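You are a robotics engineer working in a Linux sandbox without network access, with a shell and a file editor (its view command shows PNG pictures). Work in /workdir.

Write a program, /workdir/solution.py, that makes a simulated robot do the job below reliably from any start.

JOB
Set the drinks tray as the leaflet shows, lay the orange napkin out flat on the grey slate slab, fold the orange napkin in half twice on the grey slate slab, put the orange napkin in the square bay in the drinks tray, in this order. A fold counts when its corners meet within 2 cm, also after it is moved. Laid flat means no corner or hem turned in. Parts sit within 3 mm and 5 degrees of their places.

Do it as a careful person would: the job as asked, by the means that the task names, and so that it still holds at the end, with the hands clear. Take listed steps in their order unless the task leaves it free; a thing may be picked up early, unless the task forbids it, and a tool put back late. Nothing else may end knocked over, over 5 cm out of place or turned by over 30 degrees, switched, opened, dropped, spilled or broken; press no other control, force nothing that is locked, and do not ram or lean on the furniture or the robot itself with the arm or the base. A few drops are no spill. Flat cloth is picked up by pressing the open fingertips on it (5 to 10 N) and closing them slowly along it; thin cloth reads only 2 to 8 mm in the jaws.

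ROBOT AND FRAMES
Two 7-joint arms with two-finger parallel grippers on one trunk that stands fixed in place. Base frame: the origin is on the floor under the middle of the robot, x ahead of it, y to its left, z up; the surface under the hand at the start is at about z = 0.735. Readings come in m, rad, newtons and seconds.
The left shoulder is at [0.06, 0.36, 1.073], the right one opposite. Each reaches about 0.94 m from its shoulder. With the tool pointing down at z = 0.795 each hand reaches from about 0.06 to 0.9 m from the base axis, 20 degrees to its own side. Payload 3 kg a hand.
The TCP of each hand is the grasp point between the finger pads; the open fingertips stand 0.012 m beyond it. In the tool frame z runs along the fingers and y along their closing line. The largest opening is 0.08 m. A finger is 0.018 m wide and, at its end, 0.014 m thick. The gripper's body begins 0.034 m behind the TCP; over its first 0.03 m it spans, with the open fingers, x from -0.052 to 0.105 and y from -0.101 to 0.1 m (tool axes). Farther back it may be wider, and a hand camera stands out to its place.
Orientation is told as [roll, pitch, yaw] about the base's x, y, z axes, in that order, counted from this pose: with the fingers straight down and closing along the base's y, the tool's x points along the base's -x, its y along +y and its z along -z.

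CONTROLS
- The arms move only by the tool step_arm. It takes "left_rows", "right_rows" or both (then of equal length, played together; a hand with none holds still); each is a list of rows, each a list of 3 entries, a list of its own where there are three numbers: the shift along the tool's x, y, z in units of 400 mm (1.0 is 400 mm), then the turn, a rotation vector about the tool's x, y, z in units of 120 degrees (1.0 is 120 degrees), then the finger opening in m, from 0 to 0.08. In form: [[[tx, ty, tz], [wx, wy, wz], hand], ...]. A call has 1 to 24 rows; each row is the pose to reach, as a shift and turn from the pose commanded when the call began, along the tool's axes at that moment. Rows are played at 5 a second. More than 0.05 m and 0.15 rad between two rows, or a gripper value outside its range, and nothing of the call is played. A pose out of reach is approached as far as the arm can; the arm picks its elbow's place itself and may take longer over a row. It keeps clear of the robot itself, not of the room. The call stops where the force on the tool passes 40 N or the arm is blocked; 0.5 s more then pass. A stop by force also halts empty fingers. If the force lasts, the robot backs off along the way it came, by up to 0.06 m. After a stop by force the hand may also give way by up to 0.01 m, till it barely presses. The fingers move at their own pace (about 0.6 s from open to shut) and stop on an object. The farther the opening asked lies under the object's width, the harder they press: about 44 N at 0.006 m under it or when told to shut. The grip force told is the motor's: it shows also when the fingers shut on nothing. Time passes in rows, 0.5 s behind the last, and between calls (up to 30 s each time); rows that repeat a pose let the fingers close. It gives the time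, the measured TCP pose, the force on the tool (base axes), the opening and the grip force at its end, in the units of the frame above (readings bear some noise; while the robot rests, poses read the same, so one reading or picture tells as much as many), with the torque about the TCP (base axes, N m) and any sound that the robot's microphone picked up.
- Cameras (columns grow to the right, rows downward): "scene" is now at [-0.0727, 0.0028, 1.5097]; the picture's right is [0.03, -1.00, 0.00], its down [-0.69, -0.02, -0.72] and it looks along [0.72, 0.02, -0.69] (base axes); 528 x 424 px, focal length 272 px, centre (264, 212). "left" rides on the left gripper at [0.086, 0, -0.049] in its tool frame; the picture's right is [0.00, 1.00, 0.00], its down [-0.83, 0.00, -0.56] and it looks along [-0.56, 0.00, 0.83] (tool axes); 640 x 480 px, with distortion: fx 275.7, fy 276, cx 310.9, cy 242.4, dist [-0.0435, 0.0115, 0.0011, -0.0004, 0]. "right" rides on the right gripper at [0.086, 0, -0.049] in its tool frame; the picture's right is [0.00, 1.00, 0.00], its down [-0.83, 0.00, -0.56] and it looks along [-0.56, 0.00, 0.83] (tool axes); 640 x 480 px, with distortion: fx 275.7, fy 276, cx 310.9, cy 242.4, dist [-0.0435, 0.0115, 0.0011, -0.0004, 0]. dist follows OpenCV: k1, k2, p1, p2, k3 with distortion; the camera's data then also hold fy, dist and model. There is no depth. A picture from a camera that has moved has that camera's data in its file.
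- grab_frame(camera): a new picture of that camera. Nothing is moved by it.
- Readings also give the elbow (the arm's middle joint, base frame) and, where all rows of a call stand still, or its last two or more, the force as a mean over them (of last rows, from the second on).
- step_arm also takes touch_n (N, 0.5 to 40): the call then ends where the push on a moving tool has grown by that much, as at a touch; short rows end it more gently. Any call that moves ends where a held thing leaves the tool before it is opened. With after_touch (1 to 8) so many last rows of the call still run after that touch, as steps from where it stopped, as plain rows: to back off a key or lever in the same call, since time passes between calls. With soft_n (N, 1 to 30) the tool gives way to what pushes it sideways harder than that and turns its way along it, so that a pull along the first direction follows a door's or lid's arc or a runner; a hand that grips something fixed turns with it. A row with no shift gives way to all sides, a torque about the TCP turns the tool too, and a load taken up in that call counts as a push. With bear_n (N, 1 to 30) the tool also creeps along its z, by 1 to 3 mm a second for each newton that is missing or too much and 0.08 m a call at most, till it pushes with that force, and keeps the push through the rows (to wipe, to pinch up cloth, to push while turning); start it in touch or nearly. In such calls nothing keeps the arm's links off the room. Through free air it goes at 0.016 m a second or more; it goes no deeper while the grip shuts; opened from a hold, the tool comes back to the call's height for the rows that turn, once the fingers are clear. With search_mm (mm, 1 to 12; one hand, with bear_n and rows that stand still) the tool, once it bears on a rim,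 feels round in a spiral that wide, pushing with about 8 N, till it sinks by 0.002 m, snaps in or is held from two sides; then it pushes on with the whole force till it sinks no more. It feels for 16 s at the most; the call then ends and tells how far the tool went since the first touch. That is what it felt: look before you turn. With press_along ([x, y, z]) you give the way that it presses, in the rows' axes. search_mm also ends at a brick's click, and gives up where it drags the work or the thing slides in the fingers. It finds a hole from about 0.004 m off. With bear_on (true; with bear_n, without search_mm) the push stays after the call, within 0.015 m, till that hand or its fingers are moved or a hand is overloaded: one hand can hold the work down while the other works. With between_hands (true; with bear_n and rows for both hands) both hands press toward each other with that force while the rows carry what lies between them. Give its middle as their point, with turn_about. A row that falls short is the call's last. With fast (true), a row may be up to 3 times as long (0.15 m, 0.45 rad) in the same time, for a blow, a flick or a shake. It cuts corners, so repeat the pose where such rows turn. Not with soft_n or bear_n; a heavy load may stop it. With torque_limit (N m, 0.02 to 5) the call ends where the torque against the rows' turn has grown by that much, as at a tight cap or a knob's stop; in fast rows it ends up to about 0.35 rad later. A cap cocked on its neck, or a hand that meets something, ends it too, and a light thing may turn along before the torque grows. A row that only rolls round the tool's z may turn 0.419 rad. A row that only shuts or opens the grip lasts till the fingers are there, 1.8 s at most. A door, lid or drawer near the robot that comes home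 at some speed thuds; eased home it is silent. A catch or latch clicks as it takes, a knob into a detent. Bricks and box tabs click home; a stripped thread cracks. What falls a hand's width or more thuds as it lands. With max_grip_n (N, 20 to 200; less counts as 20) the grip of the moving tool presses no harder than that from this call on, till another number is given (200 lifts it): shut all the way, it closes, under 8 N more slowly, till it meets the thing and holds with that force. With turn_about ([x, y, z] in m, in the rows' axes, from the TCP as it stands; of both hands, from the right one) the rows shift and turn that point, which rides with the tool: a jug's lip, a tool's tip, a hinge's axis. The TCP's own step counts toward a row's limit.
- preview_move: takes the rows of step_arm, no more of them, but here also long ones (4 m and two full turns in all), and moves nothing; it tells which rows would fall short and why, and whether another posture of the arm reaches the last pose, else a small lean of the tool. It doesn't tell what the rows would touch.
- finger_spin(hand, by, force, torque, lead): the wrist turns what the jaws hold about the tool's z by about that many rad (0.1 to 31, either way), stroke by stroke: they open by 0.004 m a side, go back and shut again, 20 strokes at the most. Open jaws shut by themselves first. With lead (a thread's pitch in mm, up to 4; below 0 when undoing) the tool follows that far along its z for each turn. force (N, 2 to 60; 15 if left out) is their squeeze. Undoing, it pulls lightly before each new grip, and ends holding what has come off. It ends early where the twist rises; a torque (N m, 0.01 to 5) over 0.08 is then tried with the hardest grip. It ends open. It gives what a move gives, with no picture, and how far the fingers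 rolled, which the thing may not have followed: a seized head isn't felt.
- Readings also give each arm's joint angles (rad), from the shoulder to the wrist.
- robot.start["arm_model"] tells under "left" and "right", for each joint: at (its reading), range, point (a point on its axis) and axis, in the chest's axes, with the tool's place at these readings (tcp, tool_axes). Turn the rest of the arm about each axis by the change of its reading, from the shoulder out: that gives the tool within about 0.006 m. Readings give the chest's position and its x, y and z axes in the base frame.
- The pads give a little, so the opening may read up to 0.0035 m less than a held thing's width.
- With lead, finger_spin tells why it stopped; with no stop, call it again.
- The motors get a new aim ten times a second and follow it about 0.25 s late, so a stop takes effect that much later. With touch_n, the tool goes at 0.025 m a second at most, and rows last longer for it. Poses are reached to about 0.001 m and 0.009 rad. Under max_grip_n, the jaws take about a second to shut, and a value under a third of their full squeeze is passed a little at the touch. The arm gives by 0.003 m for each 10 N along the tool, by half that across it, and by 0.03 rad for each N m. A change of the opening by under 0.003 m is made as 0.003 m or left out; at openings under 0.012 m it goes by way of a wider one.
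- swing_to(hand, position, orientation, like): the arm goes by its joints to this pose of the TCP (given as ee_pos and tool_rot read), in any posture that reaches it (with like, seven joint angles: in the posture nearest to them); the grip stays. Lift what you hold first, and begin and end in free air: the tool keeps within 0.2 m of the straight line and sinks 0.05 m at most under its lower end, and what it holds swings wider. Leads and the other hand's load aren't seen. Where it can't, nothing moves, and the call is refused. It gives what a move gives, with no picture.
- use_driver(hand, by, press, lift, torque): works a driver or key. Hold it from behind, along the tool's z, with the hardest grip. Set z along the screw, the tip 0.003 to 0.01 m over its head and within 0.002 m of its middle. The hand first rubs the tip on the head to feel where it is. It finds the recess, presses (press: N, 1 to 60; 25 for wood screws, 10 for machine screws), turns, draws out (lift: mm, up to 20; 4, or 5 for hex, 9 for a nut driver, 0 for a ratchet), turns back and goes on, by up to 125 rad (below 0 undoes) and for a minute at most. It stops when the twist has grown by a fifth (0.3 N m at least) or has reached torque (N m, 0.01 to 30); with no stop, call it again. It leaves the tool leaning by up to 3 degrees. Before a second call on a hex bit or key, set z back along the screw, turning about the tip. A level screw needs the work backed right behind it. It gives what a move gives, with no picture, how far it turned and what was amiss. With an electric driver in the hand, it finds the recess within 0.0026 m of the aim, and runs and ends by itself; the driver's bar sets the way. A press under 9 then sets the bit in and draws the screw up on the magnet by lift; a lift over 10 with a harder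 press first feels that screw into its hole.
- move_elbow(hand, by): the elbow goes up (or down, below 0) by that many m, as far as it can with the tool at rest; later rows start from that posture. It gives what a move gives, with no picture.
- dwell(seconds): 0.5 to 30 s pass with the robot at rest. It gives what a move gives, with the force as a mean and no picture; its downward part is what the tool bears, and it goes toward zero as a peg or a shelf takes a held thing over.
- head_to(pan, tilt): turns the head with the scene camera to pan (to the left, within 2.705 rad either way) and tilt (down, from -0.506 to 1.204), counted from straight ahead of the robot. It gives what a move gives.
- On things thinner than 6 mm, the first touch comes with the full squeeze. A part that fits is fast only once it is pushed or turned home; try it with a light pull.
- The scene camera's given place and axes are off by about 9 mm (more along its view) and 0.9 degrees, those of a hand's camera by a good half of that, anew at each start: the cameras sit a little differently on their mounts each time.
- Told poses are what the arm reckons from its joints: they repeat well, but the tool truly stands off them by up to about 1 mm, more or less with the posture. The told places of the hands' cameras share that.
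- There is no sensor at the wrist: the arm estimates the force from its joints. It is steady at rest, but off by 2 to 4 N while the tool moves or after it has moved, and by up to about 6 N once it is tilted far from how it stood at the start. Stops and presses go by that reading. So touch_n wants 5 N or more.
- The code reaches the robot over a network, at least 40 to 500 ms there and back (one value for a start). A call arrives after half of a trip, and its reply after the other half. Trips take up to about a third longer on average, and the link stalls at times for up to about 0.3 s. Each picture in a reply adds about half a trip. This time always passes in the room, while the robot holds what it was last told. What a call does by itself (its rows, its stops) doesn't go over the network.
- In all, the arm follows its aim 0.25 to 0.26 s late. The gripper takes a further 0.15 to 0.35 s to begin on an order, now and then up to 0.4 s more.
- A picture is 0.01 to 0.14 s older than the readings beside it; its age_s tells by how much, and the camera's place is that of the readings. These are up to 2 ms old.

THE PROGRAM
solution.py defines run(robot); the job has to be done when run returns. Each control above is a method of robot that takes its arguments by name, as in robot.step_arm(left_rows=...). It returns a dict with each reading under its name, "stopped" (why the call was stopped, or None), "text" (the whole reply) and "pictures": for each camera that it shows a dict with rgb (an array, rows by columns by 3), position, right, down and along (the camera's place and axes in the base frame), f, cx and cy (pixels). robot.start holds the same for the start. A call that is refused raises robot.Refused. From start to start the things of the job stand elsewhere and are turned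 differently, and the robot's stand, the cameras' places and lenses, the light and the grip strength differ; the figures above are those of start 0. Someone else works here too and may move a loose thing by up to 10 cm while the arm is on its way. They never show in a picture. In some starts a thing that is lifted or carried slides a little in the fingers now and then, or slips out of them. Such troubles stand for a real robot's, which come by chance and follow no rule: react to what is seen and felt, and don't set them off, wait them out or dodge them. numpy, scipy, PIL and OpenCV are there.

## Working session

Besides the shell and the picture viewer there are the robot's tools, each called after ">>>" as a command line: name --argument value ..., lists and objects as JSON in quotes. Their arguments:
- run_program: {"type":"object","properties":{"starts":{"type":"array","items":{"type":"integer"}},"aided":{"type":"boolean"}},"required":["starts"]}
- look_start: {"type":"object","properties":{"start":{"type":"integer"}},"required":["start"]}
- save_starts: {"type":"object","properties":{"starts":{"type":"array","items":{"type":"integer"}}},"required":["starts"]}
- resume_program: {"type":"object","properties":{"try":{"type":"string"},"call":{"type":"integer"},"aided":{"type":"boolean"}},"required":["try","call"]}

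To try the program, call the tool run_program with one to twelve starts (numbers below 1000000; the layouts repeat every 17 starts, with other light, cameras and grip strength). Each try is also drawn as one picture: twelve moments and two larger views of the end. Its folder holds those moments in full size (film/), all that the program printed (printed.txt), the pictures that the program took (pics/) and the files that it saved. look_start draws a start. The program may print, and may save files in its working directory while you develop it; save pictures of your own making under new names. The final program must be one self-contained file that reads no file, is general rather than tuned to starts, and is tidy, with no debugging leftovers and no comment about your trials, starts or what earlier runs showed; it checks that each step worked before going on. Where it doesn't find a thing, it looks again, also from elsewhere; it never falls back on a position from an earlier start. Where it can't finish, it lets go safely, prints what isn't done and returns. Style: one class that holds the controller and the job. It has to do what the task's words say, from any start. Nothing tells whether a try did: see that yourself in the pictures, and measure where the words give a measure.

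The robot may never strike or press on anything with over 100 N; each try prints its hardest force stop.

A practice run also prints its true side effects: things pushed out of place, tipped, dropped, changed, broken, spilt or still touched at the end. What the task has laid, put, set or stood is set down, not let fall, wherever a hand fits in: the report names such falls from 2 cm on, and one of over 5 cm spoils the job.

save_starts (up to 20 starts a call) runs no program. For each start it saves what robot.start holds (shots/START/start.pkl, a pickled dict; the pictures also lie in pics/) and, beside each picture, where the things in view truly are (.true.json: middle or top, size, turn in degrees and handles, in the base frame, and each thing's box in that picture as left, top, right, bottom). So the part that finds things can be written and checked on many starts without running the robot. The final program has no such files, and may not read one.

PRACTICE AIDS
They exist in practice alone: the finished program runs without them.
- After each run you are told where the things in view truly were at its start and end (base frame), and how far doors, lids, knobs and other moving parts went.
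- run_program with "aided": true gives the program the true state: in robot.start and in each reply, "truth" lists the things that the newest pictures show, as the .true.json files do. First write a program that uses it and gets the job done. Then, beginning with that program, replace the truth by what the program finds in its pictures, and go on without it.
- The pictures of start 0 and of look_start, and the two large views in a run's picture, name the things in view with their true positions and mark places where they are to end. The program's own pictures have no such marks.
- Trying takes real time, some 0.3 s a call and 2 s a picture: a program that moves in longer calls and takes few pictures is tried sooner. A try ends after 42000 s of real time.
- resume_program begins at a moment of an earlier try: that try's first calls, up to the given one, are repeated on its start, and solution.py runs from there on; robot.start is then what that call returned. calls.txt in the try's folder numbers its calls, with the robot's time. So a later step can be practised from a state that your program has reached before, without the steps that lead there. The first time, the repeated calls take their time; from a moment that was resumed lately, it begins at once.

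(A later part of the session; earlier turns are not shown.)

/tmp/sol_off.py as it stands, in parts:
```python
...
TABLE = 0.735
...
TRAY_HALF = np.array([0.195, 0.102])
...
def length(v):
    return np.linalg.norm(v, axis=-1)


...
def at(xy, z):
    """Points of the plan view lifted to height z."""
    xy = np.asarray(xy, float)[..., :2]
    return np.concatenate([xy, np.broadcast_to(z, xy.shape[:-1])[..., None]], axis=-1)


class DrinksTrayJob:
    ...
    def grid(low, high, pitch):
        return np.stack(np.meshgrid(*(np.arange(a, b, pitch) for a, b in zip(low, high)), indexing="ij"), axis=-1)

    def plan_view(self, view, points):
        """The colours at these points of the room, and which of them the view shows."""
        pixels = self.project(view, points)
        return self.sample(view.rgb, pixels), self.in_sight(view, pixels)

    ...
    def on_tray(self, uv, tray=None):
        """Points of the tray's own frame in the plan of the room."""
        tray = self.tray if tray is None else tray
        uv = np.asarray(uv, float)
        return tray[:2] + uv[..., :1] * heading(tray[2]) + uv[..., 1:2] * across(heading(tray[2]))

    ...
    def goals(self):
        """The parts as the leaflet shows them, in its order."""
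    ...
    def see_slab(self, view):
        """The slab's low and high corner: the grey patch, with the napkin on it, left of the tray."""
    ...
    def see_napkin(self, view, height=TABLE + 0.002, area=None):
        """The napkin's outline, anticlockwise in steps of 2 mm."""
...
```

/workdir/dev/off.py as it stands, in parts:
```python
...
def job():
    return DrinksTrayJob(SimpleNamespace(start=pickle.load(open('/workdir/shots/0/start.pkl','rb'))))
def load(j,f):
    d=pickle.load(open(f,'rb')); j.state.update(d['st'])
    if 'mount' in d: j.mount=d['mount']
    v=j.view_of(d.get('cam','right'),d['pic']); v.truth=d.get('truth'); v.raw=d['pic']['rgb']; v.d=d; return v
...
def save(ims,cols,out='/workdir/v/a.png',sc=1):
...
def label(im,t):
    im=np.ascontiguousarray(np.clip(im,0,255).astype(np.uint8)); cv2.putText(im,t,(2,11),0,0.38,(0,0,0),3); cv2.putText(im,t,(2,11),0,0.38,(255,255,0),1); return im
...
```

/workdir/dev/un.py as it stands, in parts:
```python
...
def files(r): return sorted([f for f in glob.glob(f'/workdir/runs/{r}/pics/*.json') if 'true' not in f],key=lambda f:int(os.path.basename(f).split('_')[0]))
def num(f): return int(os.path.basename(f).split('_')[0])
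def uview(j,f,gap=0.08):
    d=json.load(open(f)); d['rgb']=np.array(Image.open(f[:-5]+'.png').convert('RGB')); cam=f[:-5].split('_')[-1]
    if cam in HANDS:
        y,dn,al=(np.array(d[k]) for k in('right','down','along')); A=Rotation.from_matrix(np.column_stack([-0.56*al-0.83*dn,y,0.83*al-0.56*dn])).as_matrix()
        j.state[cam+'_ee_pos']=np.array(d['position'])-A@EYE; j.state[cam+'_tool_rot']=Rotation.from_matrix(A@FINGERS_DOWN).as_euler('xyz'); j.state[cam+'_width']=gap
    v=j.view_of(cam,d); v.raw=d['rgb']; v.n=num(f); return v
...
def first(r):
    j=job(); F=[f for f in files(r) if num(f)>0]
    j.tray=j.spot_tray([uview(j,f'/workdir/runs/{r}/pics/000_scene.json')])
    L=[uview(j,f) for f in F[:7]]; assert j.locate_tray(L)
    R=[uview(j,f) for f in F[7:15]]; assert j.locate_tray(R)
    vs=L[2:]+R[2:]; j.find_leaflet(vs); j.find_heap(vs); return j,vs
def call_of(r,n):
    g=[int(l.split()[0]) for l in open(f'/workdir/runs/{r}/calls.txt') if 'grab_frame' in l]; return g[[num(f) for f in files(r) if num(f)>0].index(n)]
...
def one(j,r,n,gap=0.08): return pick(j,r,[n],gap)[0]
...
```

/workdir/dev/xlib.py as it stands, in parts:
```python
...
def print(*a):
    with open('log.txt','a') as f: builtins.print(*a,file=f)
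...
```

```bash
cd /workdir && for p in 0{02..63}; do n=$(find runs -path "runs/${p}_*" -type f 2>/dev/null | wc -l); [ $n -gt 20 ] && echo -n "$p:$n "; done; echo; cat dev/un.py; cat dev/t_un.py; cat dev/off.py; cat dev/xp.py | head -120; cat dev/build.sh
```

```text
006:60 008:36 012:25 018:25 019:30 020:69 044:55 045:77 046:28 047:28 048:32 049:214 050:1796 051:394 052:744 054:56 055:107 056:113 057:23 058:3144 060:29 061:31 062:38 063:3515 
# rebuild the job's state from the pictures of an unaided run
exec(open('/workdir/dev/off.py').read())
import json
from PIL import Image
def files(r): return sorted([f for f in glob.glob(f'/workdir/runs/{r}/pics/*.json') if 'true' not in f],key=lambda f:int(os.path.basename(f).split('_')[0]))
def num(f): return int(os.path.basename(f).split('_')[0])
def uview(j,f,gap=0.08):
    d=json.load(open(f)); d['rgb']=np.array(Image.open(f[:-5]+'.png').convert('RGB')); cam=f[:-5].split('_')[-1]
    if cam in HANDS:
        y,dn,al=(np.array(d[k]) for k in('right','down','along')); A=Rotation.from_matrix(np.column_stack([-0.56*al-0.83*dn,y,0.83*al-0.56*dn])).as_matrix()
        j.state[cam+'_ee_pos']=np.array(d['position'])-A@EYE; j.state[cam+'_tool_rot']=Rotation.from_matrix(A@FINGERS_DOWN).as_euler('xyz'); j.state[cam+'_width']=gap
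    v=j.view_of(cam,d); v.raw=d['rgb']; v.n=num(f); return v
def pick(j,r,ns,gap=0.08): return [uview(j,f,gap) for f in files(r) if num(f) in ns]
def first(r):
    j=job(); F=[f for f in files(r) if num(f)>0]
    j.tray=j.spot_tray([uview(j,f'/workdir/runs/{r}/pics/000_scene.json')])
    L=[uview(j,f) for f in F[:7]]; assert j.locate_tray(L)
    R=[uview(j,f) for f in F[7:15]]; assert j.locate_tray(R)
    vs=L[2:]+R[2:]; j.find_leaflet(vs); j.find_heap(vs); return j,vs
def call_of(r,n):
    g=[int(l.split()[0]) for l in open(f'/workdir/runs/{r}/calls.txt') if 'grab_frame' in l]; return g[[num(f) for f in files(r) if num(f)>0].index(n)]
def setup(r):
    j=job(); j.__dict__.update(pickle.load(open(f'/workdir/runs/{r}/state.pk','rb'))); return j
def one(j,r,n,gap=0.08): return pick(j,r,[n],gap)[0]
def tilt(p): return round(float(np.degrees(np.arccos(p.axis[2]))),1)
# contact sheet of the top views of unaided runs
exec(open('/workdir/dev/off.py').read())
import json
from PIL import Image
def views(r):
    j=job(); out=[]
    for f in sorted(glob.glob(f'{r}/pics/*.json'),key=lambda f:int(os.path.basename(f).split('_')[0])):
        if 'true' in f: continue
        d=json.load(open(f))
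        if 'left' in f and abs(d['position'][2]-TABLE-0.33)<0.004 and d['along'][2]<-0.97:
            d['rgb']=np.array(Image.open(f[:-5]+'.png').convert('RGB')); out.append((os.path.basename(f).split('_')[0],j.view_of('scene',d)))
    return j,out
if __name__=='__main__':
    ims=[]; N=int(os.environ.get('N',14))
    for a in sys.argv[1:]:
        r=glob.glob(f'/workdir/runs/{a}')[0]; j,vs=views(r); row=[]
        for n,v in vs:
            y=v.origin[1]; g=j.grid((0.49,y-0.18),(0.89,y+0.18),0.0036)
            row.append(label(j.plan_view(v,at(g,TABLE+0.002))[0][::-1,::-1],r[-3:]+':'+n))
        row=row[-N:] if os.environ.get('LAST','1')=='1' else row[1:]
        while len(row)%N: row.append(row[0]*0)
        ims+=row
    save(ims,N)
import glob,pickle,sys,os
src=''.join(open(f).read() for f in sorted(glob.glob('/workdir/dev/p[0-9]*.py')))
open('/tmp/sol_off.py','w').write(src)
exec(compile(src,'/tmp/sol_off.py','exec'),globals())
np.set_printoptions(precision=4,suppress=True,linewidth=200)
SURVEY=[0,1,19,3,5,6,24,9,10,28,12,13]
def job():
    return DrinksTrayJob(SimpleNamespace(start=pickle.load(open('/workdir/shots/0/start.pkl','rb'))))
def load(j,f):
    d=pickle.load(open(f,'rb')); j.state.update(d['st'])
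    if 'mount' in d: j.mount=d['mount']
    v=j.view_of(d.get('cam','right'),d['pic']); v.truth=d.get('truth'); v.raw=d['pic']['rgb']; v.d=d; return v
def truth(vs,name):
    o={}
    for v in vs:
        for t in v.truth:
            if t['name'].endswith(name): o[str(t)]=t
    return list(o.values())
def save(ims,cols,out='/workdir/v/a.png',sc=1):
    ims=[np.clip(i,0,255).astype(np.uint8) for i in ims]
    ims=[np.dstack([i]*3) if i.ndim==2 else i for i in ims]
    H=max(i.shape[0] for i in ims);W=max(i.shape[1] for i in ims)
    ims=[cv2.copyMakeBorder(i,0,H-i.shape[0]+1,0,W-i.shape[1]+1,0) for i in ims]
    while len(ims)%cols: ims.append(ims[0]*0)
    im=np.vstack([np.hstack(ims[i:i+cols]) for i in range(0,len(ims),cols)])[:,:,::-1]
    if sc!=1: im=cv2.resize(im,None,fx=sc,fy=sc,interpolation=cv2.INTER_AREA if sc<1 else cv2.INTER_CUBIC)
    cv2.imwrite(out,im)
def label(im,t):
    im=np.ascontiguousarray(np.clip(im,0,255).astype(np.uint8)); cv2.putText(im,t,(2,11),0,0.38,(0,0,0),3); cv2.putText(im,t,(2,11),0,0.38,(255,255,0),1); return im
NAMES={'decanter':'decanter','stopper':'glass stopper','pot':'olive pot','lid':'pot lid','glass':'liqueur glass','ring':'stopper ring'}
def trueparts(j,vs):
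    return [j.part(k,[*t['centre'][:2],t['foot_top_z'][0]]) for k,n in NAMES.items() for t in truth(vs,n)]
def survey(s):
    cal=pickle.load(open('/workdir/dev/cal.pkl','rb'))
    j=job(); j.mount=cal[s][0]; j.tray=cal[s][1]['right']
    vs=[load(j,f) for f in sorted(glob.glob(f'/workdir/runs/006_start{s}/*.pkl'))]
    j.balance_colours(vs[:5]); j.balance_colours(vs[5:8])
    return j,vs
def full(f):
    j=job(); d=pickle.load(open(f,'rb'))
    j.white=d['white']; j.tray=d['tray']; j.parts=d['parts']; j.held=d['held']
    return j,load(j,f)
def dots(im,P,c,sc=1):
    for q in P: cv2.circle(im,tuple(np.round(np.clip((q+0.5)*sc-0.5,-9999,9999)).astype(int).tolist()),1 if sc>1.5 else 0,c,-1)
def overlay(j,v,parts=None,sc=1):
    im=cv2.resize(v.raw,None,fx=sc,fy=sc,interpolation=cv2.INTER_CUBIC)
    for p in (j.parts+([j.carried(v.camera)] if j.held.get(v.camera) else []) if parts is None else parts):
        try: dots(im,j.outline(v,p)[1],(255,0,255),sc)
        except Exception as e: pass
    P=j.tray_edges(v,False)[0]; dots(im,j.project(v,at(j.on_tray(P),P[:,2])),(0,255,255),sc)
    return im
def G(p): return sorted(glob.glob('/workdir/runs/'+p))
import glob,traceback
class XP(X):
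    def look(s,c):
        v=super().look(c)
        if s.slab is not None: s.ntop=s.n; s.tell(s.tag)
        return v
    def tell(s,tag):
        try:
            n=s.nap(); C=s.corners()
            print('SHOT',s.n,tag,s.state['time_s'],'open',n['lies_open'],'top',n['top_z'],np.round((C-[0,0,TABLE])*1e3).astype(int).tolist(),'sides',np.round(length(C-np.roll(C,1,0))*1e3))
        except Exception as e: print('SHOT',s.n,tag,'no truth')
    def mark(s,a,b):
        f=glob.glob(f'{s.ntop:03d}*.pkl')[0]; d=pickle.load(open(f,'rb')); d.setdefault('marks',[]).append((a,b)); pickle.dump(d,open(f,'wb'))
    def survey_napkin(s):
        s.tag='top'; n=super().survey_napkin(); s.tag='mid'
        print(f'NAP {n.share:.2f}',n.whole.astype(int),np.round(length(n.sides)*1e3).astype(int)); return n
    def pinch(s,h,spot,axes,*a):
        if axes is not None: d=axes[:2,1]*s.opening[h]/2; s.mark(spot-d,spot+d)
        try: super().pinch(h,spot,axes,*a)
        finally: s.log('pinch',h)
    def drag(s,a,b,*k): s.mark(a,b); super().drag(a,b,*k)
    def hang(s,*a):
        r=super().hang(*a); print(f'SPAN {r:.3f}'); return r
    ROUNDS=24; ntop=0
    def study(s,cams):
        n=s.ntop; s.tag='study'
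        for c in cams: s.look(c)
        s.tag='mid'; s.ntop=n
    def corner_below(s,*a):
        s.tag='low'
        try: return super().corner_below(*a)
        finally: s.tag='mid'
    def gaps(s,m):
        C=s.corners(); D=length(C[:,None]-C[None]); print('GAPS',m,np.sort(np.round(D[np.triu_indices(4,1)]*1e3).astype(int)))
    def note(s,m):
        if isinstance(m,Exception): print('MISHAP',m,[f.name for f in traceback.extract_tb(m.__traceback__)][1:],s.state['time_s'])
        else: print('NOTE',*m)
    def find_slab(s):
        super().find_slab(); print('INIT',s.slab.ravel(),s.stage,s.state['time_s']); s.keep()
    def prepare(s):
        try: s.set_tray()
        except Unfinished as e: print('TRAY',e); raise
        s.tag='start'; s.find_slab(s.view_from_above(np.array([0.69,s.tray[1]+0.37])))
        print('INIT',s.slab.ravel(),s.stage,s.state['time_s']); s.keep()
    KEEP=('mount','white','tray','parts','leaflet','heap','slab','stage','lanes')
    def keep(s): pickle.dump({k:getattr(s,k) for k in s.KEEP},open('state.pk','wb'))
    @classmethod
    def resume(cls,robot,run):
        st=pickle.load(open(f'/workdir/shots/{int(run.split("start")[1])%17}/start.pkl','rb')); st.pop('pictures'); st.update({k:v for k,v in robot.start.items() if k!='pictures'})
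        st.update(robot.dwell(seconds=0.5))
        s=cls(SimpleNamespace(start=st)); s.robot=robot; s.__dict__.update(pickle.load(open(f'/workdir/runs/{run}/state.pk','rb'))); s.keep()
        s.opening={h:0.0 if s.width(h)<0.012 else min(0.08,s.width(h)) for h in HANDS}; print('INIT'); return s
def guarded(f):
    def run(robot):
        try: f(robot)
        except Exception: print('CRASH',traceback.format_exc()[-700:])
    return run
#!/bin/bash
cd /workdir
if [ -z "$1" ]; then cat dev/p[0-9]*.py dev/tail.py | sed '/^ *self\.\(rel\|note\)(/d; s/except Mishap as mishap/except Mishap/' > solution.py; else cat dev/p[0-9]*.py dev/xlib.py $(for f in "$@"; do echo dev/$f; done) > solution.py; fi
python3 dev/lint.py
```

```bash
cd /workdir && cat dev/p0_head.py | sed -n 1,181p; cat dev/p2_camera.py
```

```text
"""Set the drinks tray, then spread the napkin on the slab, fold it twice and put it in the tray's bay."""

import contextlib
import itertools
from types import SimpleNamespace

import cv2
import numpy as np
from scipy import ndimage
from scipy.optimize import least_squares
from scipy.spatial.transform import Rotation

STEPS = ("set the drinks tray", "lay the napkin out flat", "fold the napkin twice", "put the napkin in the bay")
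HANDS = ("left", "right")
SIDE = {"left": 1.0, "right": -1.0}
OTHER = {"left": "right", "right": "left"}
UP = np.array([0.0, 0.0, 1.0])
FINGERS_DOWN = np.diag([-1.0, 1.0, -1.0])
TABLE = 0.735
# After so many seconds no step with the napkin is begun anew.
PATIENCE = 4200

# Sections of a finger: z, half width, inner and outer face counted from the pad.
FINGER = ((0.012, 0.009, 0.0, 0.014), (-0.008, 0.009, 0.0, 0.016), (-0.009, 0.009, 0.005, 0.016),
          (-0.022, 0.011, 0.011, 0.026), (-0.04, 0.011, 0.009, 0.027))
# The hand as boxes (low and high corner) and drums (radius, from z, to z) in the tool frame.
HAND_BOXES = np.array([[(-19, -104, -122), (19, 104, -34)], [(-26, -65, -110), (26, 65, -58)], [(-32, 0, -157), (32, 90, -115)],
                       [(-53, -17, -82), (-26, 17, -43)], [(72, -24, -88), (116, 24, -44)], [(26, -10, -100), (80, 10, -68)]]) / 1000
HAND_CORNERS = np.array([corner for box in HAND_BOXES for corner in itertools.product(*box.T)])
HAND_DRUMS = ((0.033, -0.11, -0.08), (0.044, -0.29, -0.107))
WRIST_BACK, WRIST_ASIDE, ARM_LENGTH = 0.207, 0.088, 0.719
REST_POSTURE = (-0.6, -0.5, 0.05, 2.7, 0.0, 1.0, -0.8)
# With the elbow out, a hand at the table's edge can point down and ahead: the postures for both.
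EDGE_POSTURES = {"left": ((-1.4, 0.7, 1.3, 2.4, -1.0, 1.1, -0.8), (-1.8, 1.1, 1.3, 2.6, -2.3, 0.8, 0.0)),
                 "right": ((-0.1, 0.8, 1.0, 1.8, -0.9, 0.9, -0.3), (0.0, 0.9, 0.95, 1.95, -1.9, 0.7, 0.6))}
EYE, GAZE = np.array([0.086, 0.0, -0.049]), np.array([-0.56, 0.0, 0.83])

# The tray in its own frame: u runs from the bay to the glasses, v to the left of that.
TRAY_HALF = np.array([0.195, 0.102])
TRAY_TOP, TRAY_FLOOR = TABLE + 0.022, TABLE + 0.009
TRAY_HANDLES = np.array([(u, v) for u in (-0.207, 0.207) for v in np.linspace(-0.036, 0.036, 9)])
BAY_MIDDLE, BAY_HALF = np.array([-0.095, 0.0]), np.array([0.092, 0.094])
SEATS = {"decanter": [(0.036, 0.046)], "pot": [(0.036, -0.05)],
         "glass": [(u, v) for u in (0.106, 0.162) for v in (0.064, 0.0, -0.064)]}
SEAT_RADIUS = {"decanter": 0.0288, "pot": 0.0288, "glass": 0.0176}
LEAFLET_WIDTH = 0.42

# The parts are round: (radius, height) from the foot up.
PROFILES = {kind: np.array(profile) / 1000 for kind, profile in {
    "decanter": [(26.5, 0), (28, 2.7), (28, 75), (12.9, 100), (12.2, 121), (14.3, 122.6), (14.9, 128)],
    "stopper": [(6.1, 0), (7.5, 3.2), (7.8, 15), (10, 15.2), (14.8, 18.2), (14.7, 30.7), (8.7, 37.3)],
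    "pot": [(24.7, 0), (27.9, 3.2), (27.9, 46.6), (27.1, 48.2)],
    "lid": [(20.5, 0), (22.5, 5.8), (27.6, 6.1), (28.2, 10.6), (7.7, 15.6), (9, 27.5), (5.7, 31.2)],
    "glass": [(16.5, 0.8), (18.8, 54.8)],
    "ring": [(19, 0), (19, 16)]}.items()}
# Shapes whose outlines show within those of the parts.
INSIDES = {kind: np.array(profile) / 1000 for kind, profile in {
    "decanter": [(24.2, 6.5), (25.3, 73.5), (18.7, 84)],
    "pot": [(23.3, 48.2), (23.3, 48.4)],
    "lid": [(7.7, 15.6), (9, 27.5), (5.7, 31.2)],
    "glass": [(15.2, 12.2), (17, 54.4)]}.items()}
# What to look for round each part's axis: colour, height, inner and outer radius, weight.
MARKS = {
    "pot": [("yellow", 0.047, 0.0235, 0.028, 0.7), ("dark", 0.047, 0, 0.02, 0.5), ("dark", 0.047, 0.024, 0.028, -0.5), ("yellow", 0.047, 0.034, 0.04, -0.5)],
    "lid": [("yellow", 0.01, 0.012, 0.026, 0.8), ("green", 0.027, 0, 0.006, 0.4), ("green", 0.027, 0.012, 0.017, -0.8), ("yellow", 0.01, 0.033, 0.04, -0.8)],
    "glass": [("green", 0.008, 0, 0.014, 0.6), ("green", 0.045, 0, 0.016, 0.6), ("green", 0.025, 0.025, 0.032, -1.0)],
    "decanter": [("wine", 0.012, 0, 0.023, 0.6), ("wine", 0.07, 0, 0.023, 0.6), ("wine", 0.04, 0.038, 0.05, -1.2)],
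    "stopper": [("amber", 0.026, 0, 0.013, 1.2), ("amber", 0.026, 0.019, 0.027, -1.2)],
    "ring": [("walnut", 0.012, 0.008, 0.018, 1.2), ("walnut", 0.012, 0.024, 0.032, -1.5)]}
# What shows of each part however it lies: a colour, and the height and radius of a ball full of it.
BLOBS = {"pot": ("yellow", 0.022, 0.022), "lid": ("yellow", 0.008, 0.018), "glass": ("green", 0.027, 0.015),
         "decanter": ("wine", 0.043, 0.024), "stopper": ("amber", 0.024, 0.011)}
# The ways a fallen part may point: tilt from upright and step between headings, in degrees.
TUMBLES = ((0, 360), (22, 40), (45, 24), (68, 15), (90, 6), (112, 20), (137, 24), (179, 360))
# Freedoms of a fit are rows of a shift of the part's foot and a change of its axis.
SLIDING, FLOATING = np.eye(6)[:2], np.eye(6)[:3]
COUNTS = {"pot": 1, "lid": 1, "glass": 6, "decanter": 1, "stopper": 1, "ring": 1}
# How high over its foot the fingertips take each part, and how wide it is there.
GRIPS = {"decanter": (0.098, 0.027), "stopper": (0.0185, 0.029), "pot": (0.033, 0.056), "lid": (0.0175, 0.017), "glass": (0.035, 0.037)}
# The part that each closure sits in, and how deep.
CLOSES = {"stopper": ("decanter", 0.015), "lid": ("pot", 0.006)}
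# Where each hand looks from in a survey: x, y counted from the tray, z, yaw, pitch.
TOURS = {"left": ((0.66, 0.16, 0.98, 0.0, 0.15), (0.68, -0.01, 0.95, 0.0, 0.15), (0.74, 0.16, 0.98, -1.57, 0.1),
                  (0.73, 0.06, 0.94, -3.14, 0.45), (0.6, 0.1, 0.94, -3.14, 0.45)),
         "right": ((0.66, -0.02, 0.98, 0.0, 0.15), (0.64, -0.28, 0.98, 0.0, 0.15), (0.74, -0.18, 0.98, 1.57, 0.1),
                   (0.73, -0.04, 0.94, 3.14, 0.45), (0.59, -0.27, 0.95, 3.14, 0.45), (0.79, -0.3, 0.96, 3.14, 0.5))}
# Close looks at the empty tray, which pin down how each camera sits on its hand.
CLOSE_LOOKS = {"left": ((0.72, 0.08, 0.835, -1.4, 0.0), (0.75, 0.04, 0.835, -0.3, -0.15)),
               "right": ((0.74, -0.06, 0.835, 1.4, 0.0), (0.75, -0.02, 0.835, 0.3, -0.15))}
PITCHES, YAWS = np.radians(np.arange(-140, 141, 2.5)), np.radians(np.arange(-180, 180, 7.5))

NAPKIN, LAYER = 0.26, 0.0016
# The slab's depth, and that of the strip of table top in front of it.
SLAB_DEPTH, TABLE_MARGIN = 0.36, 0.0295
# The height of the TCP with the fingertips on flat cloth, and the leans tried for that.
ON_CLOTH, LEANS = 0.0135, sorted(np.arange(-0.6, 0.61, 0.03), key=abs)
# The yaws at which the hands work side by side, with their cameras on the outside.
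ABREAST = {"left": -np.pi / 2, "right": np.pi / 2}
# The outward directions of the right, far, left and near hem.
HEMS = np.array([(0.0, -1.0), (1.0, 0.0), (0.0, 1.0), (-1.0, 0.0)])
RIGHT, FAR, LEFT, NEAR = range(4)
# How far a hem is slid out over the table's edge, try by try, and the tilt at which a finger gets under it there.
OVERHANGS, SCOOP_TILT = (0.02, 0.027, 0.02), 0.65
# How far from a corner the fingers take the hem.
INSET = 0.014
# What the jaws read at least on cloth, on a single hem that is doubled over, and on hems that stand crosswise.
THINNEST, DOUBLED, CROSSWISE = 0.0004, 0.00205, 0.007
# For each fold: the hem's length and, for each hand, how far it strokes out to its corner, how far it
# leans away from the other, and how far off it puts the hem down to allow for the way that settles.
FIRST_FOLD = dict(width=NAPKIN, strokes={"left": 0.03, "right": 0.03}, apart={"left": 0.0, "right": 0.24},
                  allowance={"left": (0.002, 0.003), "right": (-0.003, -0.004)})
SECOND_FOLD = dict(width=NAPKIN / 2, strokes={"left": 0.025, "right": 0.0}, apart={"left": 0.12, "right": 0.24},
                   allowance={"left": (-0.001, -0.001), "right": (-0.004, -0.002)})


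class Unfinished(Exception):
    """A step of the job could not be done."""


class Mishap(Exception):
    """A move with the napkin went otherwise than planned."""


def attitude(yaw=0.0, pitch=0.0, roll=0.0):
    """Tool axes (as columns) for angles counted from the fingers-down pose."""
    return Rotation.from_euler("xyz", [roll, pitch, yaw]).as_matrix() @ FINGERS_DOWN


def turn_between(a, b):
    return Rotation.from_matrix(a.T @ b).as_rotvec()


def turned(axes, rotvec):
    return axes @ rotation(rotvec)


def swing(a, b):
    """The shortest rotation vector that takes direction a to direction b."""
    normal = np.cross(a, b)
    return unit(normal) * np.arctan2(length(normal), np.sum(a * b, axis=-1))[..., None]


def rotation(rotvec):
    return Rotation.from_rotvec(rotvec).as_matrix()


def length(v):
    return np.linalg.norm(v, axis=-1)


def unit(v):
    v = np.asarray(v, float)
    return v / np.maximum(length(v), 1e-12)[..., None]


def heading(angle):
    return np.stack([np.cos(angle), np.sin(angle)], axis=-1)


def bearing(v):
    return np.arctan2(v[..., 1], v[..., 0])


def across(v):
    return np.stack([-v[..., 1], v[..., 0]], axis=-1)


def wrap(angle, period=2 * np.pi):
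    return (angle + period / 2) % period - period / 2


def ramp(value, low, high):
    return np.clip((value - low) / (high - low), 0.0, 1.0)


def at(xy, z):
    """Points of the plan view lifted to height z."""
    xy = np.asarray(xy, float)[..., :2]
    return np.concatenate([xy, np.broadcast_to(z, xy.shape[:-1])[..., None]], axis=-1)


    # ----------------------------------------------------------------- cameras

    def look(self, camera):
        return self.view_of(camera, self.robot.grab_frame(camera=camera)["pictures"][camera])

    def view_of(self, camera, picture):
        rgb = cv2.GaussianBlur(np.asarray(picture["rgb"], np.float32), (0, 0), 0.6)
        view = SimpleNamespace(
            camera=camera, rgb=rgb, origin=np.array(picture["position"], float),
            axes=Rotation.from_matrix(np.column_stack([picture[k] for k in ("right", "down", "along")])).as_matrix(),
            focal=np.array([picture["f"], picture.get("fy", picture["f"])]),
            centre=np.array([picture["cx"], picture["cy"]]), dist=np.array(picture.get("dist", np.zeros(5)), float),
            free=np.ones(rgb.shape[:2], np.uint8))
        if camera in HANDS:
            view.tool, view.gap = self.pose(camera), self.width(camera)
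            self.mask_fingers(view)
        return view

    def mask_fingers(self, view):
        """Mark the pixels that the camera's own hand covers."""
        position, axes = view.tool
        view.free[:] = 1
        for side in (-1, 1):
            for low, high in zip(FINGER[:-1], FINGER[1:]):
                corners = np.array([(x * half, side * (view.gap / 2 + y), z) for z, half, inner, outer in (low, high)
                                    for x in (-1, 1) for y in (inner, outer)])
                self.paint(view, view.free, position + corners @ axes.T, 0)
        palm = np.array([(x, y, -0.037) for x in (-0.02, 0.02) for y in np.linspace(-0.04, 0.04, 5)])
        view.free[max(0, int(self.project(view, position + palm @ axes.T)[:, 1].min())):] = 0
        margin = 4 if self.mount[view.camera].any() else 22
        view.free = cv2.erode(view.free, cv2.getStructuringElement(cv2.MORPH_ELLIPSE, (2 * margin + 1,) * 2))

    def paint(self, view, canvas, points, value):
        cv2.fillConvexPoly(canvas, cv2.convexHull(np.round(self.project(view, points)).astype(np.int32)), value)

    def frame(self, view):
        """The camera's place and axes with the error of its mount taken out."""
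        mount = self.mount[view.camera]
        return view.origin + view.axes @ mount[:3], turned(view.axes, mount[3:])

    def project(self, view, points):
        origin, axes = self.frame(view)
        local = (points - origin) @ axes
        depth = np.maximum(local[..., 2], 0.005)
        x, y = local[..., 0] / depth, local[..., 1] / depth
        k1, k2, p1, p2, k3 = view.dist[:5]
        r2 = np.minimum(x * x + y * y, 3.0)
        gain = 1 + r2 * (k1 + r2 * (k2 + r2 * k3)) + np.clip(2 * (p1 * y + p2 * x), -0.02, 0.02)
        return np.stack([x * gain + p2 * r2, y * gain + p1 * r2], axis=-1) * view.focal + view.centre

    @staticmethod
    def sample(image, pixels):
        flat = np.asarray(pixels, np.float32).reshape(-1, 2)
        padded = np.resize(flat, (-(-max(len(flat), 1) // 512), 512, 2))
        values = cv2.remap(image, padded, None, cv2.INTER_LINEAR, borderMode=cv2.BORDER_REPLICATE)
        return values.reshape(-1, *image.shape[2:])[:len(flat)].reshape(pixels.shape[:-1] + image.shape[2:])

    def in_sight(self, view, pixels, free=None):
        size = np.array(view.rgb.shape[1::-1])
        return np.all((pixels > 2) & (pixels < size - 3), axis=-1) & (self.sample(view.free if free is None else free, pixels) > 0)

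    @staticmethod
    def grid(low, high, pitch):
        return np.stack(np.meshgrid(*(np.arange(a, b, pitch) for a, b in zip(low, high)), indexing="ij"), axis=-1)

    def plan_view(self, view, points):
        """The colours at these points of the room, and which of them the view shows."""
        pixels = self.project(view, points)
        return self.sample(view.rgb, pixels), self.in_sight(view, pixels)

    def tones(self, view, rgb=None):
        """Redness, yellowness and lightness, each as a logarithm and counted from the bay's lining."""
        tone = np.log(((view.rgb if rgb is None else rgb) + 14.0) / (self.white[view.camera] + 14.0).astype(np.float32))
        return tone[..., 0] - tone[..., 1], tone[..., 1] - tone[..., 2], np.maximum(tone[..., 0], tone[..., 1])

    def edge_strength(self, view, pixels, normals, offsets, rising=False):
        """How sharply the colour changes along each normal; where rising is set, only getting brighter counts."""
        probes = pixels[:, None] + offsets[:, None] * normals[:, None]
        profile = sum(self.sample(view.rgb, probes + k * across(normals)[:, None]) for k in (-1, 0, 1)) / 3
        slope = 2 * ndimage.gaussian_filter1d(profile, 1.1, axis=1, order=1, mode="nearest")
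        return np.where(np.reshape(rising, (-1, 1)), np.maximum(slope.sum(-1), 0) / 3 ** 0.5, length(slope))

    def find_edges(self, view, pixels, normals, reach, rising=False, free=None):
        """Where the picture's edges cross these normals, and how clear they are (0 to 1)."""
        offsets = np.arange(-reach - 2, reach + 2.01, 0.5)
        strength = self.edge_strength(view, pixels, normals, offsets, rising)[:, 3:-3]
        middle, offsets = strength[:, 1:-1], offsets[4:-4]
        peaks = (middle >= strength[:, :-2]) & (middle > strength[:, 2:])
        best = np.argmax(peaks * middle * np.exp(-0.5 * (offsets / reach) ** 2), axis=1)
        rows = np.arange(len(best))
        before, peak, after = (strength[rows, best + k] for k in range(3))
        shift = offsets[best] + np.clip(0.25 * (after - before) / np.maximum(2 * peak - before - after, 1e-6), -0.5, 0.5)
        seen = np.all([self.in_sight(view, pixels + k * (reach + 1) * normals, free) for k in (-1, 0, 1)], axis=0)
        return pixels + shift[:, None] * normals, seen * peaks[rows, best] * ramp(peak, 3.0, 17.0)
```

```bash
cd /workdir && cat dev/t_f2.py | head -40; ls runs/063_start205 runs/063_start205/pics | head -30; cat > dev/t_205.py <<'E'
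exec(open('/workdir/dev/un.py').read())
r='063_start205'; j=job()
F=[f for f in files(r) if num(f)>=480]
print([(num(f),f[:-5].split('_')[-1],call_of(r,num(f))) for f in F])
E
python3 dev/t_205.py
```

```text
import sys,glob,json,numpy as np
for r in sorted(sum((glob.glob(f'/workdir/runs/{a}*') for a in sys.argv[1:]),[])):
    try: L=open(r+'/log.txt').read().split('\n')
    except OSError: continue
    for i,l in enumerate(L):
        if l.startswith('REL shut left') and L[i+1].startswith('REL shut right'):
            b=next((x for x in L[i::-1] if x.startswith('C ')),None)
            if not b: continue
            o=float(b.split('open')[1].split()[0])
            if o>.7: continue
            e=next((x for x in L[i:] if x.startswith('C ')),'gaps')
            c=np.array(json.loads(b[b.index('[['):b.index(']]')+2])); n=c[np.argsort(c[:,0])[:2]]-[510,0,0]; n[:,1]-=n[0,1]
            print(r[-12:],n.tolist(),b.split('gaps')[1][:10],l[14:],'R',L[i+1].split()[3],'->',e.split('gaps')[1])
runs/063_start205:
calls.txt
film
film.png
pics
printed.txt
solution.py

runs/063_start205/pics:
000_left.json
000_left.png
000_right.json
000_right.png
000_scene.json
000_scene.png
004_left.json
004_left.png
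006_left.json
006_left.png
009_left.json
009_left.png
011_left.json
011_left.png
014_left.json
014_left.png
016_left.json
016_left.png
019_left.json
019_left.png
026_right.json
[(484, 'left', 433), (503, 'left', 451), (504, 'right', 452), (520, 'left', 467), (522, 'left', 469), (532, 'left', 478), (539, 'left', 485), (558, 'left', 503), (560, 'left', 505), (562, 'left', 507)]
```

```bash
cd /workdir && cat > dev/t_205.py <<'E'
exec(open('/workdir/dev/un.py').read())
r='063_start205'; j=job()
ims=[]
for n in (484,503,504,520,532,558):
    v=one(j,r,n); 
    if n in (484,520,532):
        y=v.origin[1]; g=j.grid((0.5,y-0.2),(0.82,y+0.2),0.00063)
        ims.append(label(j.plan_view(v,at(g,TABLE+0.004))[0][::-1,::-1][:480],str(n)))
    else: ims.append(label(v.raw,str(n)))
save(ims,3)
E
python3 dev/t_205.py; sed -n 425,470p runs/063_start205/calls.txt | cut -c1-150
```

```text
425 943.3 s step_arm
426 943.4 s grab_frame
427 948.1 s step_arm
428 949.7 s step_arm
429 951.3 s step_arm
430 953.9 s step_arm
431 955.3 s step_arm
432 959.6 s step_arm
433 959.6 s grab_frame
434 963.3 s swing_to
435 965.6 s swing_to
436 967.6 s step_arm
437 971.1 s swing_to
438 973.3 s swing_to
439 975.3 s step_arm
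440 976.6 s step_arm
441 981.0 s step_arm
442 986.0 s step_arm
443 986.8 s step_arm
444 988.2 s step_arm
445 991.8 s step_arm
446 996.4 s step_arm
447 998.3 s step_arm
448 999.3 s step_arm
449 1000.6 s step_arm
450 1006.0 s step_arm
451 1006.1 s grab_frame
452 1006.3 s grab_frame
453 1010.4 s step_arm
454 1012.9 s step_arm
455 1016.1 s step_arm
456 1021.5 s step_arm
457 1023.5 s step_arm
458 1029.0 s swing_to
459 1034.0 s step_arm
460 1039.0 s swing_to
461 1045.0 s step_arm
462 1048.8 s step_arm
463 1053.8 s step_arm
464 1059.2 s step_arm
465 1060.0 s step_arm
466 1065.0 s step_arm
467 1065.0 s grab_frame
468 1068.4 s step_arm
469 1068.5 s grab_frame
470 1074.0 s step_arm
```

View /workdir/v/a.png

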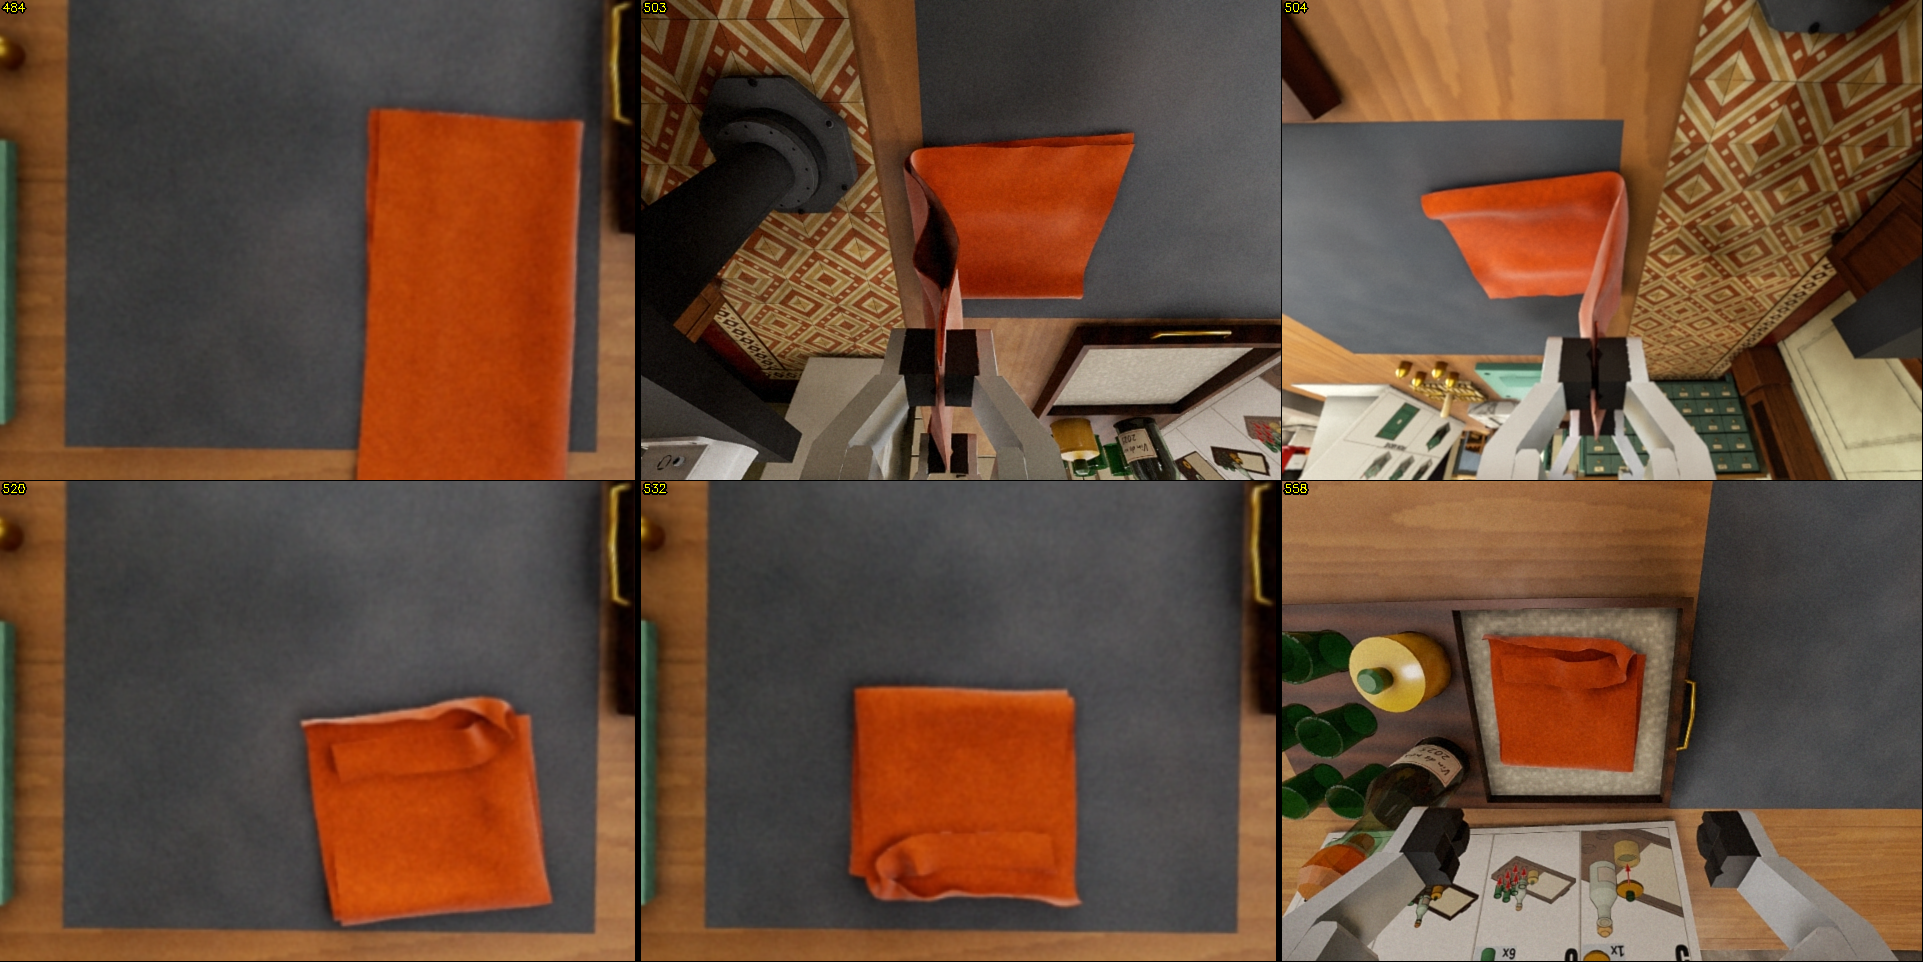

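```bash
cd /workdir && cat > dev/t_flap0.py <<'E'
# collect the folded napkin's top views of unaided runs
exec(open('/workdir/dev/un.py').read())
for r in sys.argv[1:]:
    try:
        j,vs=first(r)
    except Exception as e:
        print(r,'fail',e); continue
    out=[]; 
    for f in files(r):
        d=json.load(open(f)); cam=f[:-5].split('_')[-1]
        top=cam=='left' and abs(d['position'][2]-TABLE-0.33)<0.004 and d['along'][2]<-0.97
        bay=cam!='scene' and abs(d['position'][2]-TABLE-0.26)<0.004 and d['along'][2]<-0.9
        if top:
            v=uview(j,f)
            if j.slab is None:
                j.slab=j.see_slab(v)
                if j.slab is not None:
                    tray_end = j.on_tray(TRAY_HALF * np.array([(1, 1), (1, -1), (-1, 1), (-1, -1)]))[:, 1].max()
                    j.lanes = np.array([max(tray_end + 0.02, j.slab[0, 1]), j.slab[1, 1]]); j.stage = np.array([j.slab[:, 0].mean(), j.lanes.mean()])
                    beside = j.grid((j.slab[0, 0], j.slab[1, 1] + 0.028), j.slab[1] + (0.05, 0.2), 0.015).reshape(-1, 2)
                    j.heap = np.concatenate([at(beside, TABLE + 0.01), at(beside, TABLE + 0.03), at(beside + (0, 0.07), TABLE + 0.05)])
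                continue
            n=j.see_napkin(v)
            if n and (n.share>0.97 or (len(n.corners)>=4 and np.ptp(length(n.sides)[[0,2]])<0.03 and (abs(n.share-.5)<.06 or abs(n.share-.26)<.05))): out.append(('top',v))
        elif bay and j.slab is not None: out.append(('bay',uview(j,f)))
    j.parts=j.goals()
    st={k:getattr(j,k) for k in ('mount','white','tray','parts','leaflet','heap','slab','stage','lanes')}
    pickle.dump(st,open(f'/workdir/runs/{r}/state.pk','wb'))
    for k,v in out: v.rgb=None; v.free=np.packbits(v.free)
    pickle.dump((st,out),open(f'/workdir/dev/tops/{r}.pk','wb'))
    print(r,[(k,v.n) for k,v in out],flush=True)
E
mkdir -p dev/tops; cp runs/063_start208/state.pk /tmp/state208.pk
(python3 dev/t_flap0.py $(cd runs; ls -d 063_*) > /tmp/a1.txt 2>&1 &
python3 dev/t_flap0.py $(cd runs; ls -d 058_*) > /tmp/a2.txt 2>&1; wait); cut -c1-220 /tmp/a1.txt /tmp/a2.txt; cp /tmp/state208.pk runs/063_start208/state.pk
```

```text
063_start202 [('top', 332), ('top', 348), ('top', 400), ('top', 409), ('top', 416), ('top', 424), ('top', 460), ('bay', 462), ('top', 472), ('top', 479), ('bay', 498), ('bay', 500), ('bay', 505)]
063_start203 [('top', 388), ('top', 404), ('top', 455), ('top', 464), ('top', 471), ('top', 478), ('top', 514), ('bay', 517), ('top', 526), ('bay', 552), ('bay', 554), ('bay', 560)]
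063_start204 [('top', 646), ('top', 662), ('top', 664), ('top', 678), ('top', 728), ('top', 736), ('top', 744), ('top', 751), ('top', 786), ('bay', 789), ('top', 799), ('top', 807), ('top', 814), ('bay', 831), ('bay', 83
063_start205 [('top', 381), ('top', 389), ('top', 405), ('top', 410), ('top', 461), ('top', 469), ('top', 477), ('top', 484), ('top', 520), ('bay', 522), ('top', 532), ('top', 539), ('bay', 558), ('bay', 560), ('bay', 56
063_start206 [('top', 406), ('top', 422), ('top', 429), ('top', 480), ('top', 488), ('top', 496), ('top', 532), ('bay', 535), ('top', 545), ('top', 553), ('bay', 570), ('bay', 572), ('bay', 578)]
063_start207 [('top', 377), ('top', 385), ('top', 392), ('top', 408), ('top', 413), ('top', 464), ('top', 473), ('top', 480), ('top', 487), ('top', 523), ('bay', 525), ('top', 535), ('top', 542), ('bay', 561), ('bay', 56
063_start208 [('top', 532), ('top', 538), ('top', 552), ('top', 560), ('top', 575), ('top', 581), ('top', 595), ('top', 611), ('top', 656), ('top', 672), ('top', 721), ('top', 730), ('top', 737), ('top', 744), ('top', 77
063_start209 [('top', 422), ('top', 438), ('top', 445), ('top', 452), ('top', 460), ('top', 465), ('top', 480), ('top', 487), ('top', 538), ('top', 546), ('top', 553), ('top', 561), ('top', 596), ('bay', 600), ('top', 61
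063_start210 [('top', 381), ('top', 397), ('top', 405), ('top', 408), ('top', 415), ('top', 419), ('top', 427), ('top', 445), ('top', 496), ('top', 505), ('top', 513), ('top', 520), ('top', 556), ('bay', 560), ('top', 57
063_start211 [('top', 274), ('top', 333), ('top', 350), ('top', 402), ('top', 410), ('top', 418), ('top', 425), ('top', 461), ('bay', 463), ('top', 473), ('top', 480), ('bay', 499), ('bay', 501), ('bay', 507)]
063_start212 [('top', 520), ('top', 549), ('top', 556), ('top', 563), ('top', 578), ('top', 628), ('top', 636), ('top', 644), ('top', 651), ('top', 688), ('bay', 690), ('top', 700), ('top', 707), ('bay', 725), ('bay', 72
063_start213 [('top', 435), ('top', 451), ('top', 501), ('top', 510), ('top', 517), ('top', 524), ('top', 560), ('bay', 563), ('top', 574), ('top', 581), ('top', 588), ('bay', 606), ('bay', 608), ('bay', 613)]
058_start190 [('top', 337), ('top', 353), ('top', 405), ('top', 413), ('top', 421), ('top', 428), ('top', 465), ('bay', 467), ('top', 476), ('top', 483), ('top', 491), ('bay', 510), ('bay', 512), ('bay', 517)]
058_start191 [('top', 386), ('top', 395), ('top', 411), ('top', 462), ('top', 470), ('top', 478), ('top', 485), ('top', 521), ('bay', 523), ('top', 533), ('top', 540), ('bay', 559), ('bay', 561), ('bay', 566)]
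058_start192 [('top', 394), ('top', 410), ('top', 461), ('top', 469), ('top', 477), ('top', 484), ('top', 520), ('bay', 523), ('top', 534), ('top', 541), ('top', 548), ('bay', 566), ('bay', 568), ('bay', 573)]
058_start193 [('top', 396), ('top', 421), ('top', 436), ('top', 487), ('top', 494), ('top', 502), ('top', 509), ('top', 545), ('bay', 548), ('top', 558), ('top', 566), ('top', 573), ('bay', 591), ('bay', 593), ('bay', 59
058_start194 [('top', 328), ('top', 387), ('top', 403), ('top', 454), ('top', 463), ('top', 470), ('top', 477), ('top', 514), ('bay', 516), ('top', 525), ('top', 532), ('bay', 551), ('bay', 553), ('bay', 559)]
058_start195 [('top', 412), ('top', 428), ('top', 479), ('top', 484), ('top', 540), ('top', 556), ('top', 563), ('top', 569), ('top', 619), ('top', 627), ('top', 634), ('top', 642), ('top', 677), ('bay', 679), ('top', 68
058_start196 [('top', 397), ('top', 420), ('top', 471), ('top', 479), ('top', 487), ('top', 494), ('top', 529), ('bay', 532), ('top', 543), ('top', 550), ('top', 557), ('bay', 575), ('bay', 577), ('bay', 582)]
058_start197 [('top', 336), ('top', 352), ('top', 404), ('top', 413), ('top', 420), ('top', 427), ('top', 464), ('bay', 466), ('top', 475), ('top', 482), ('bay', 502), ('bay', 504), ('bay', 509)]
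058_start198 [('top', 332), ('top', 349), ('top', 400), ('top', 409), ('top', 416), ('top', 424), ('top', 460), ('bay', 462), ('top', 472), ('top', 479), ('bay', 498), ('bay', 500), ('bay', 505)]
058_start199 []
058_start200 []
058_start201 [('top', 277), ('top', 336), ('top', 352), ('top', 404), ('top', 413), ('top', 420), ('top', 427), ('top', 464), ('bay', 466), ('top', 475), ('top', 483), ('bay', 502), ('bay', 504), ('bay', 509)]
```

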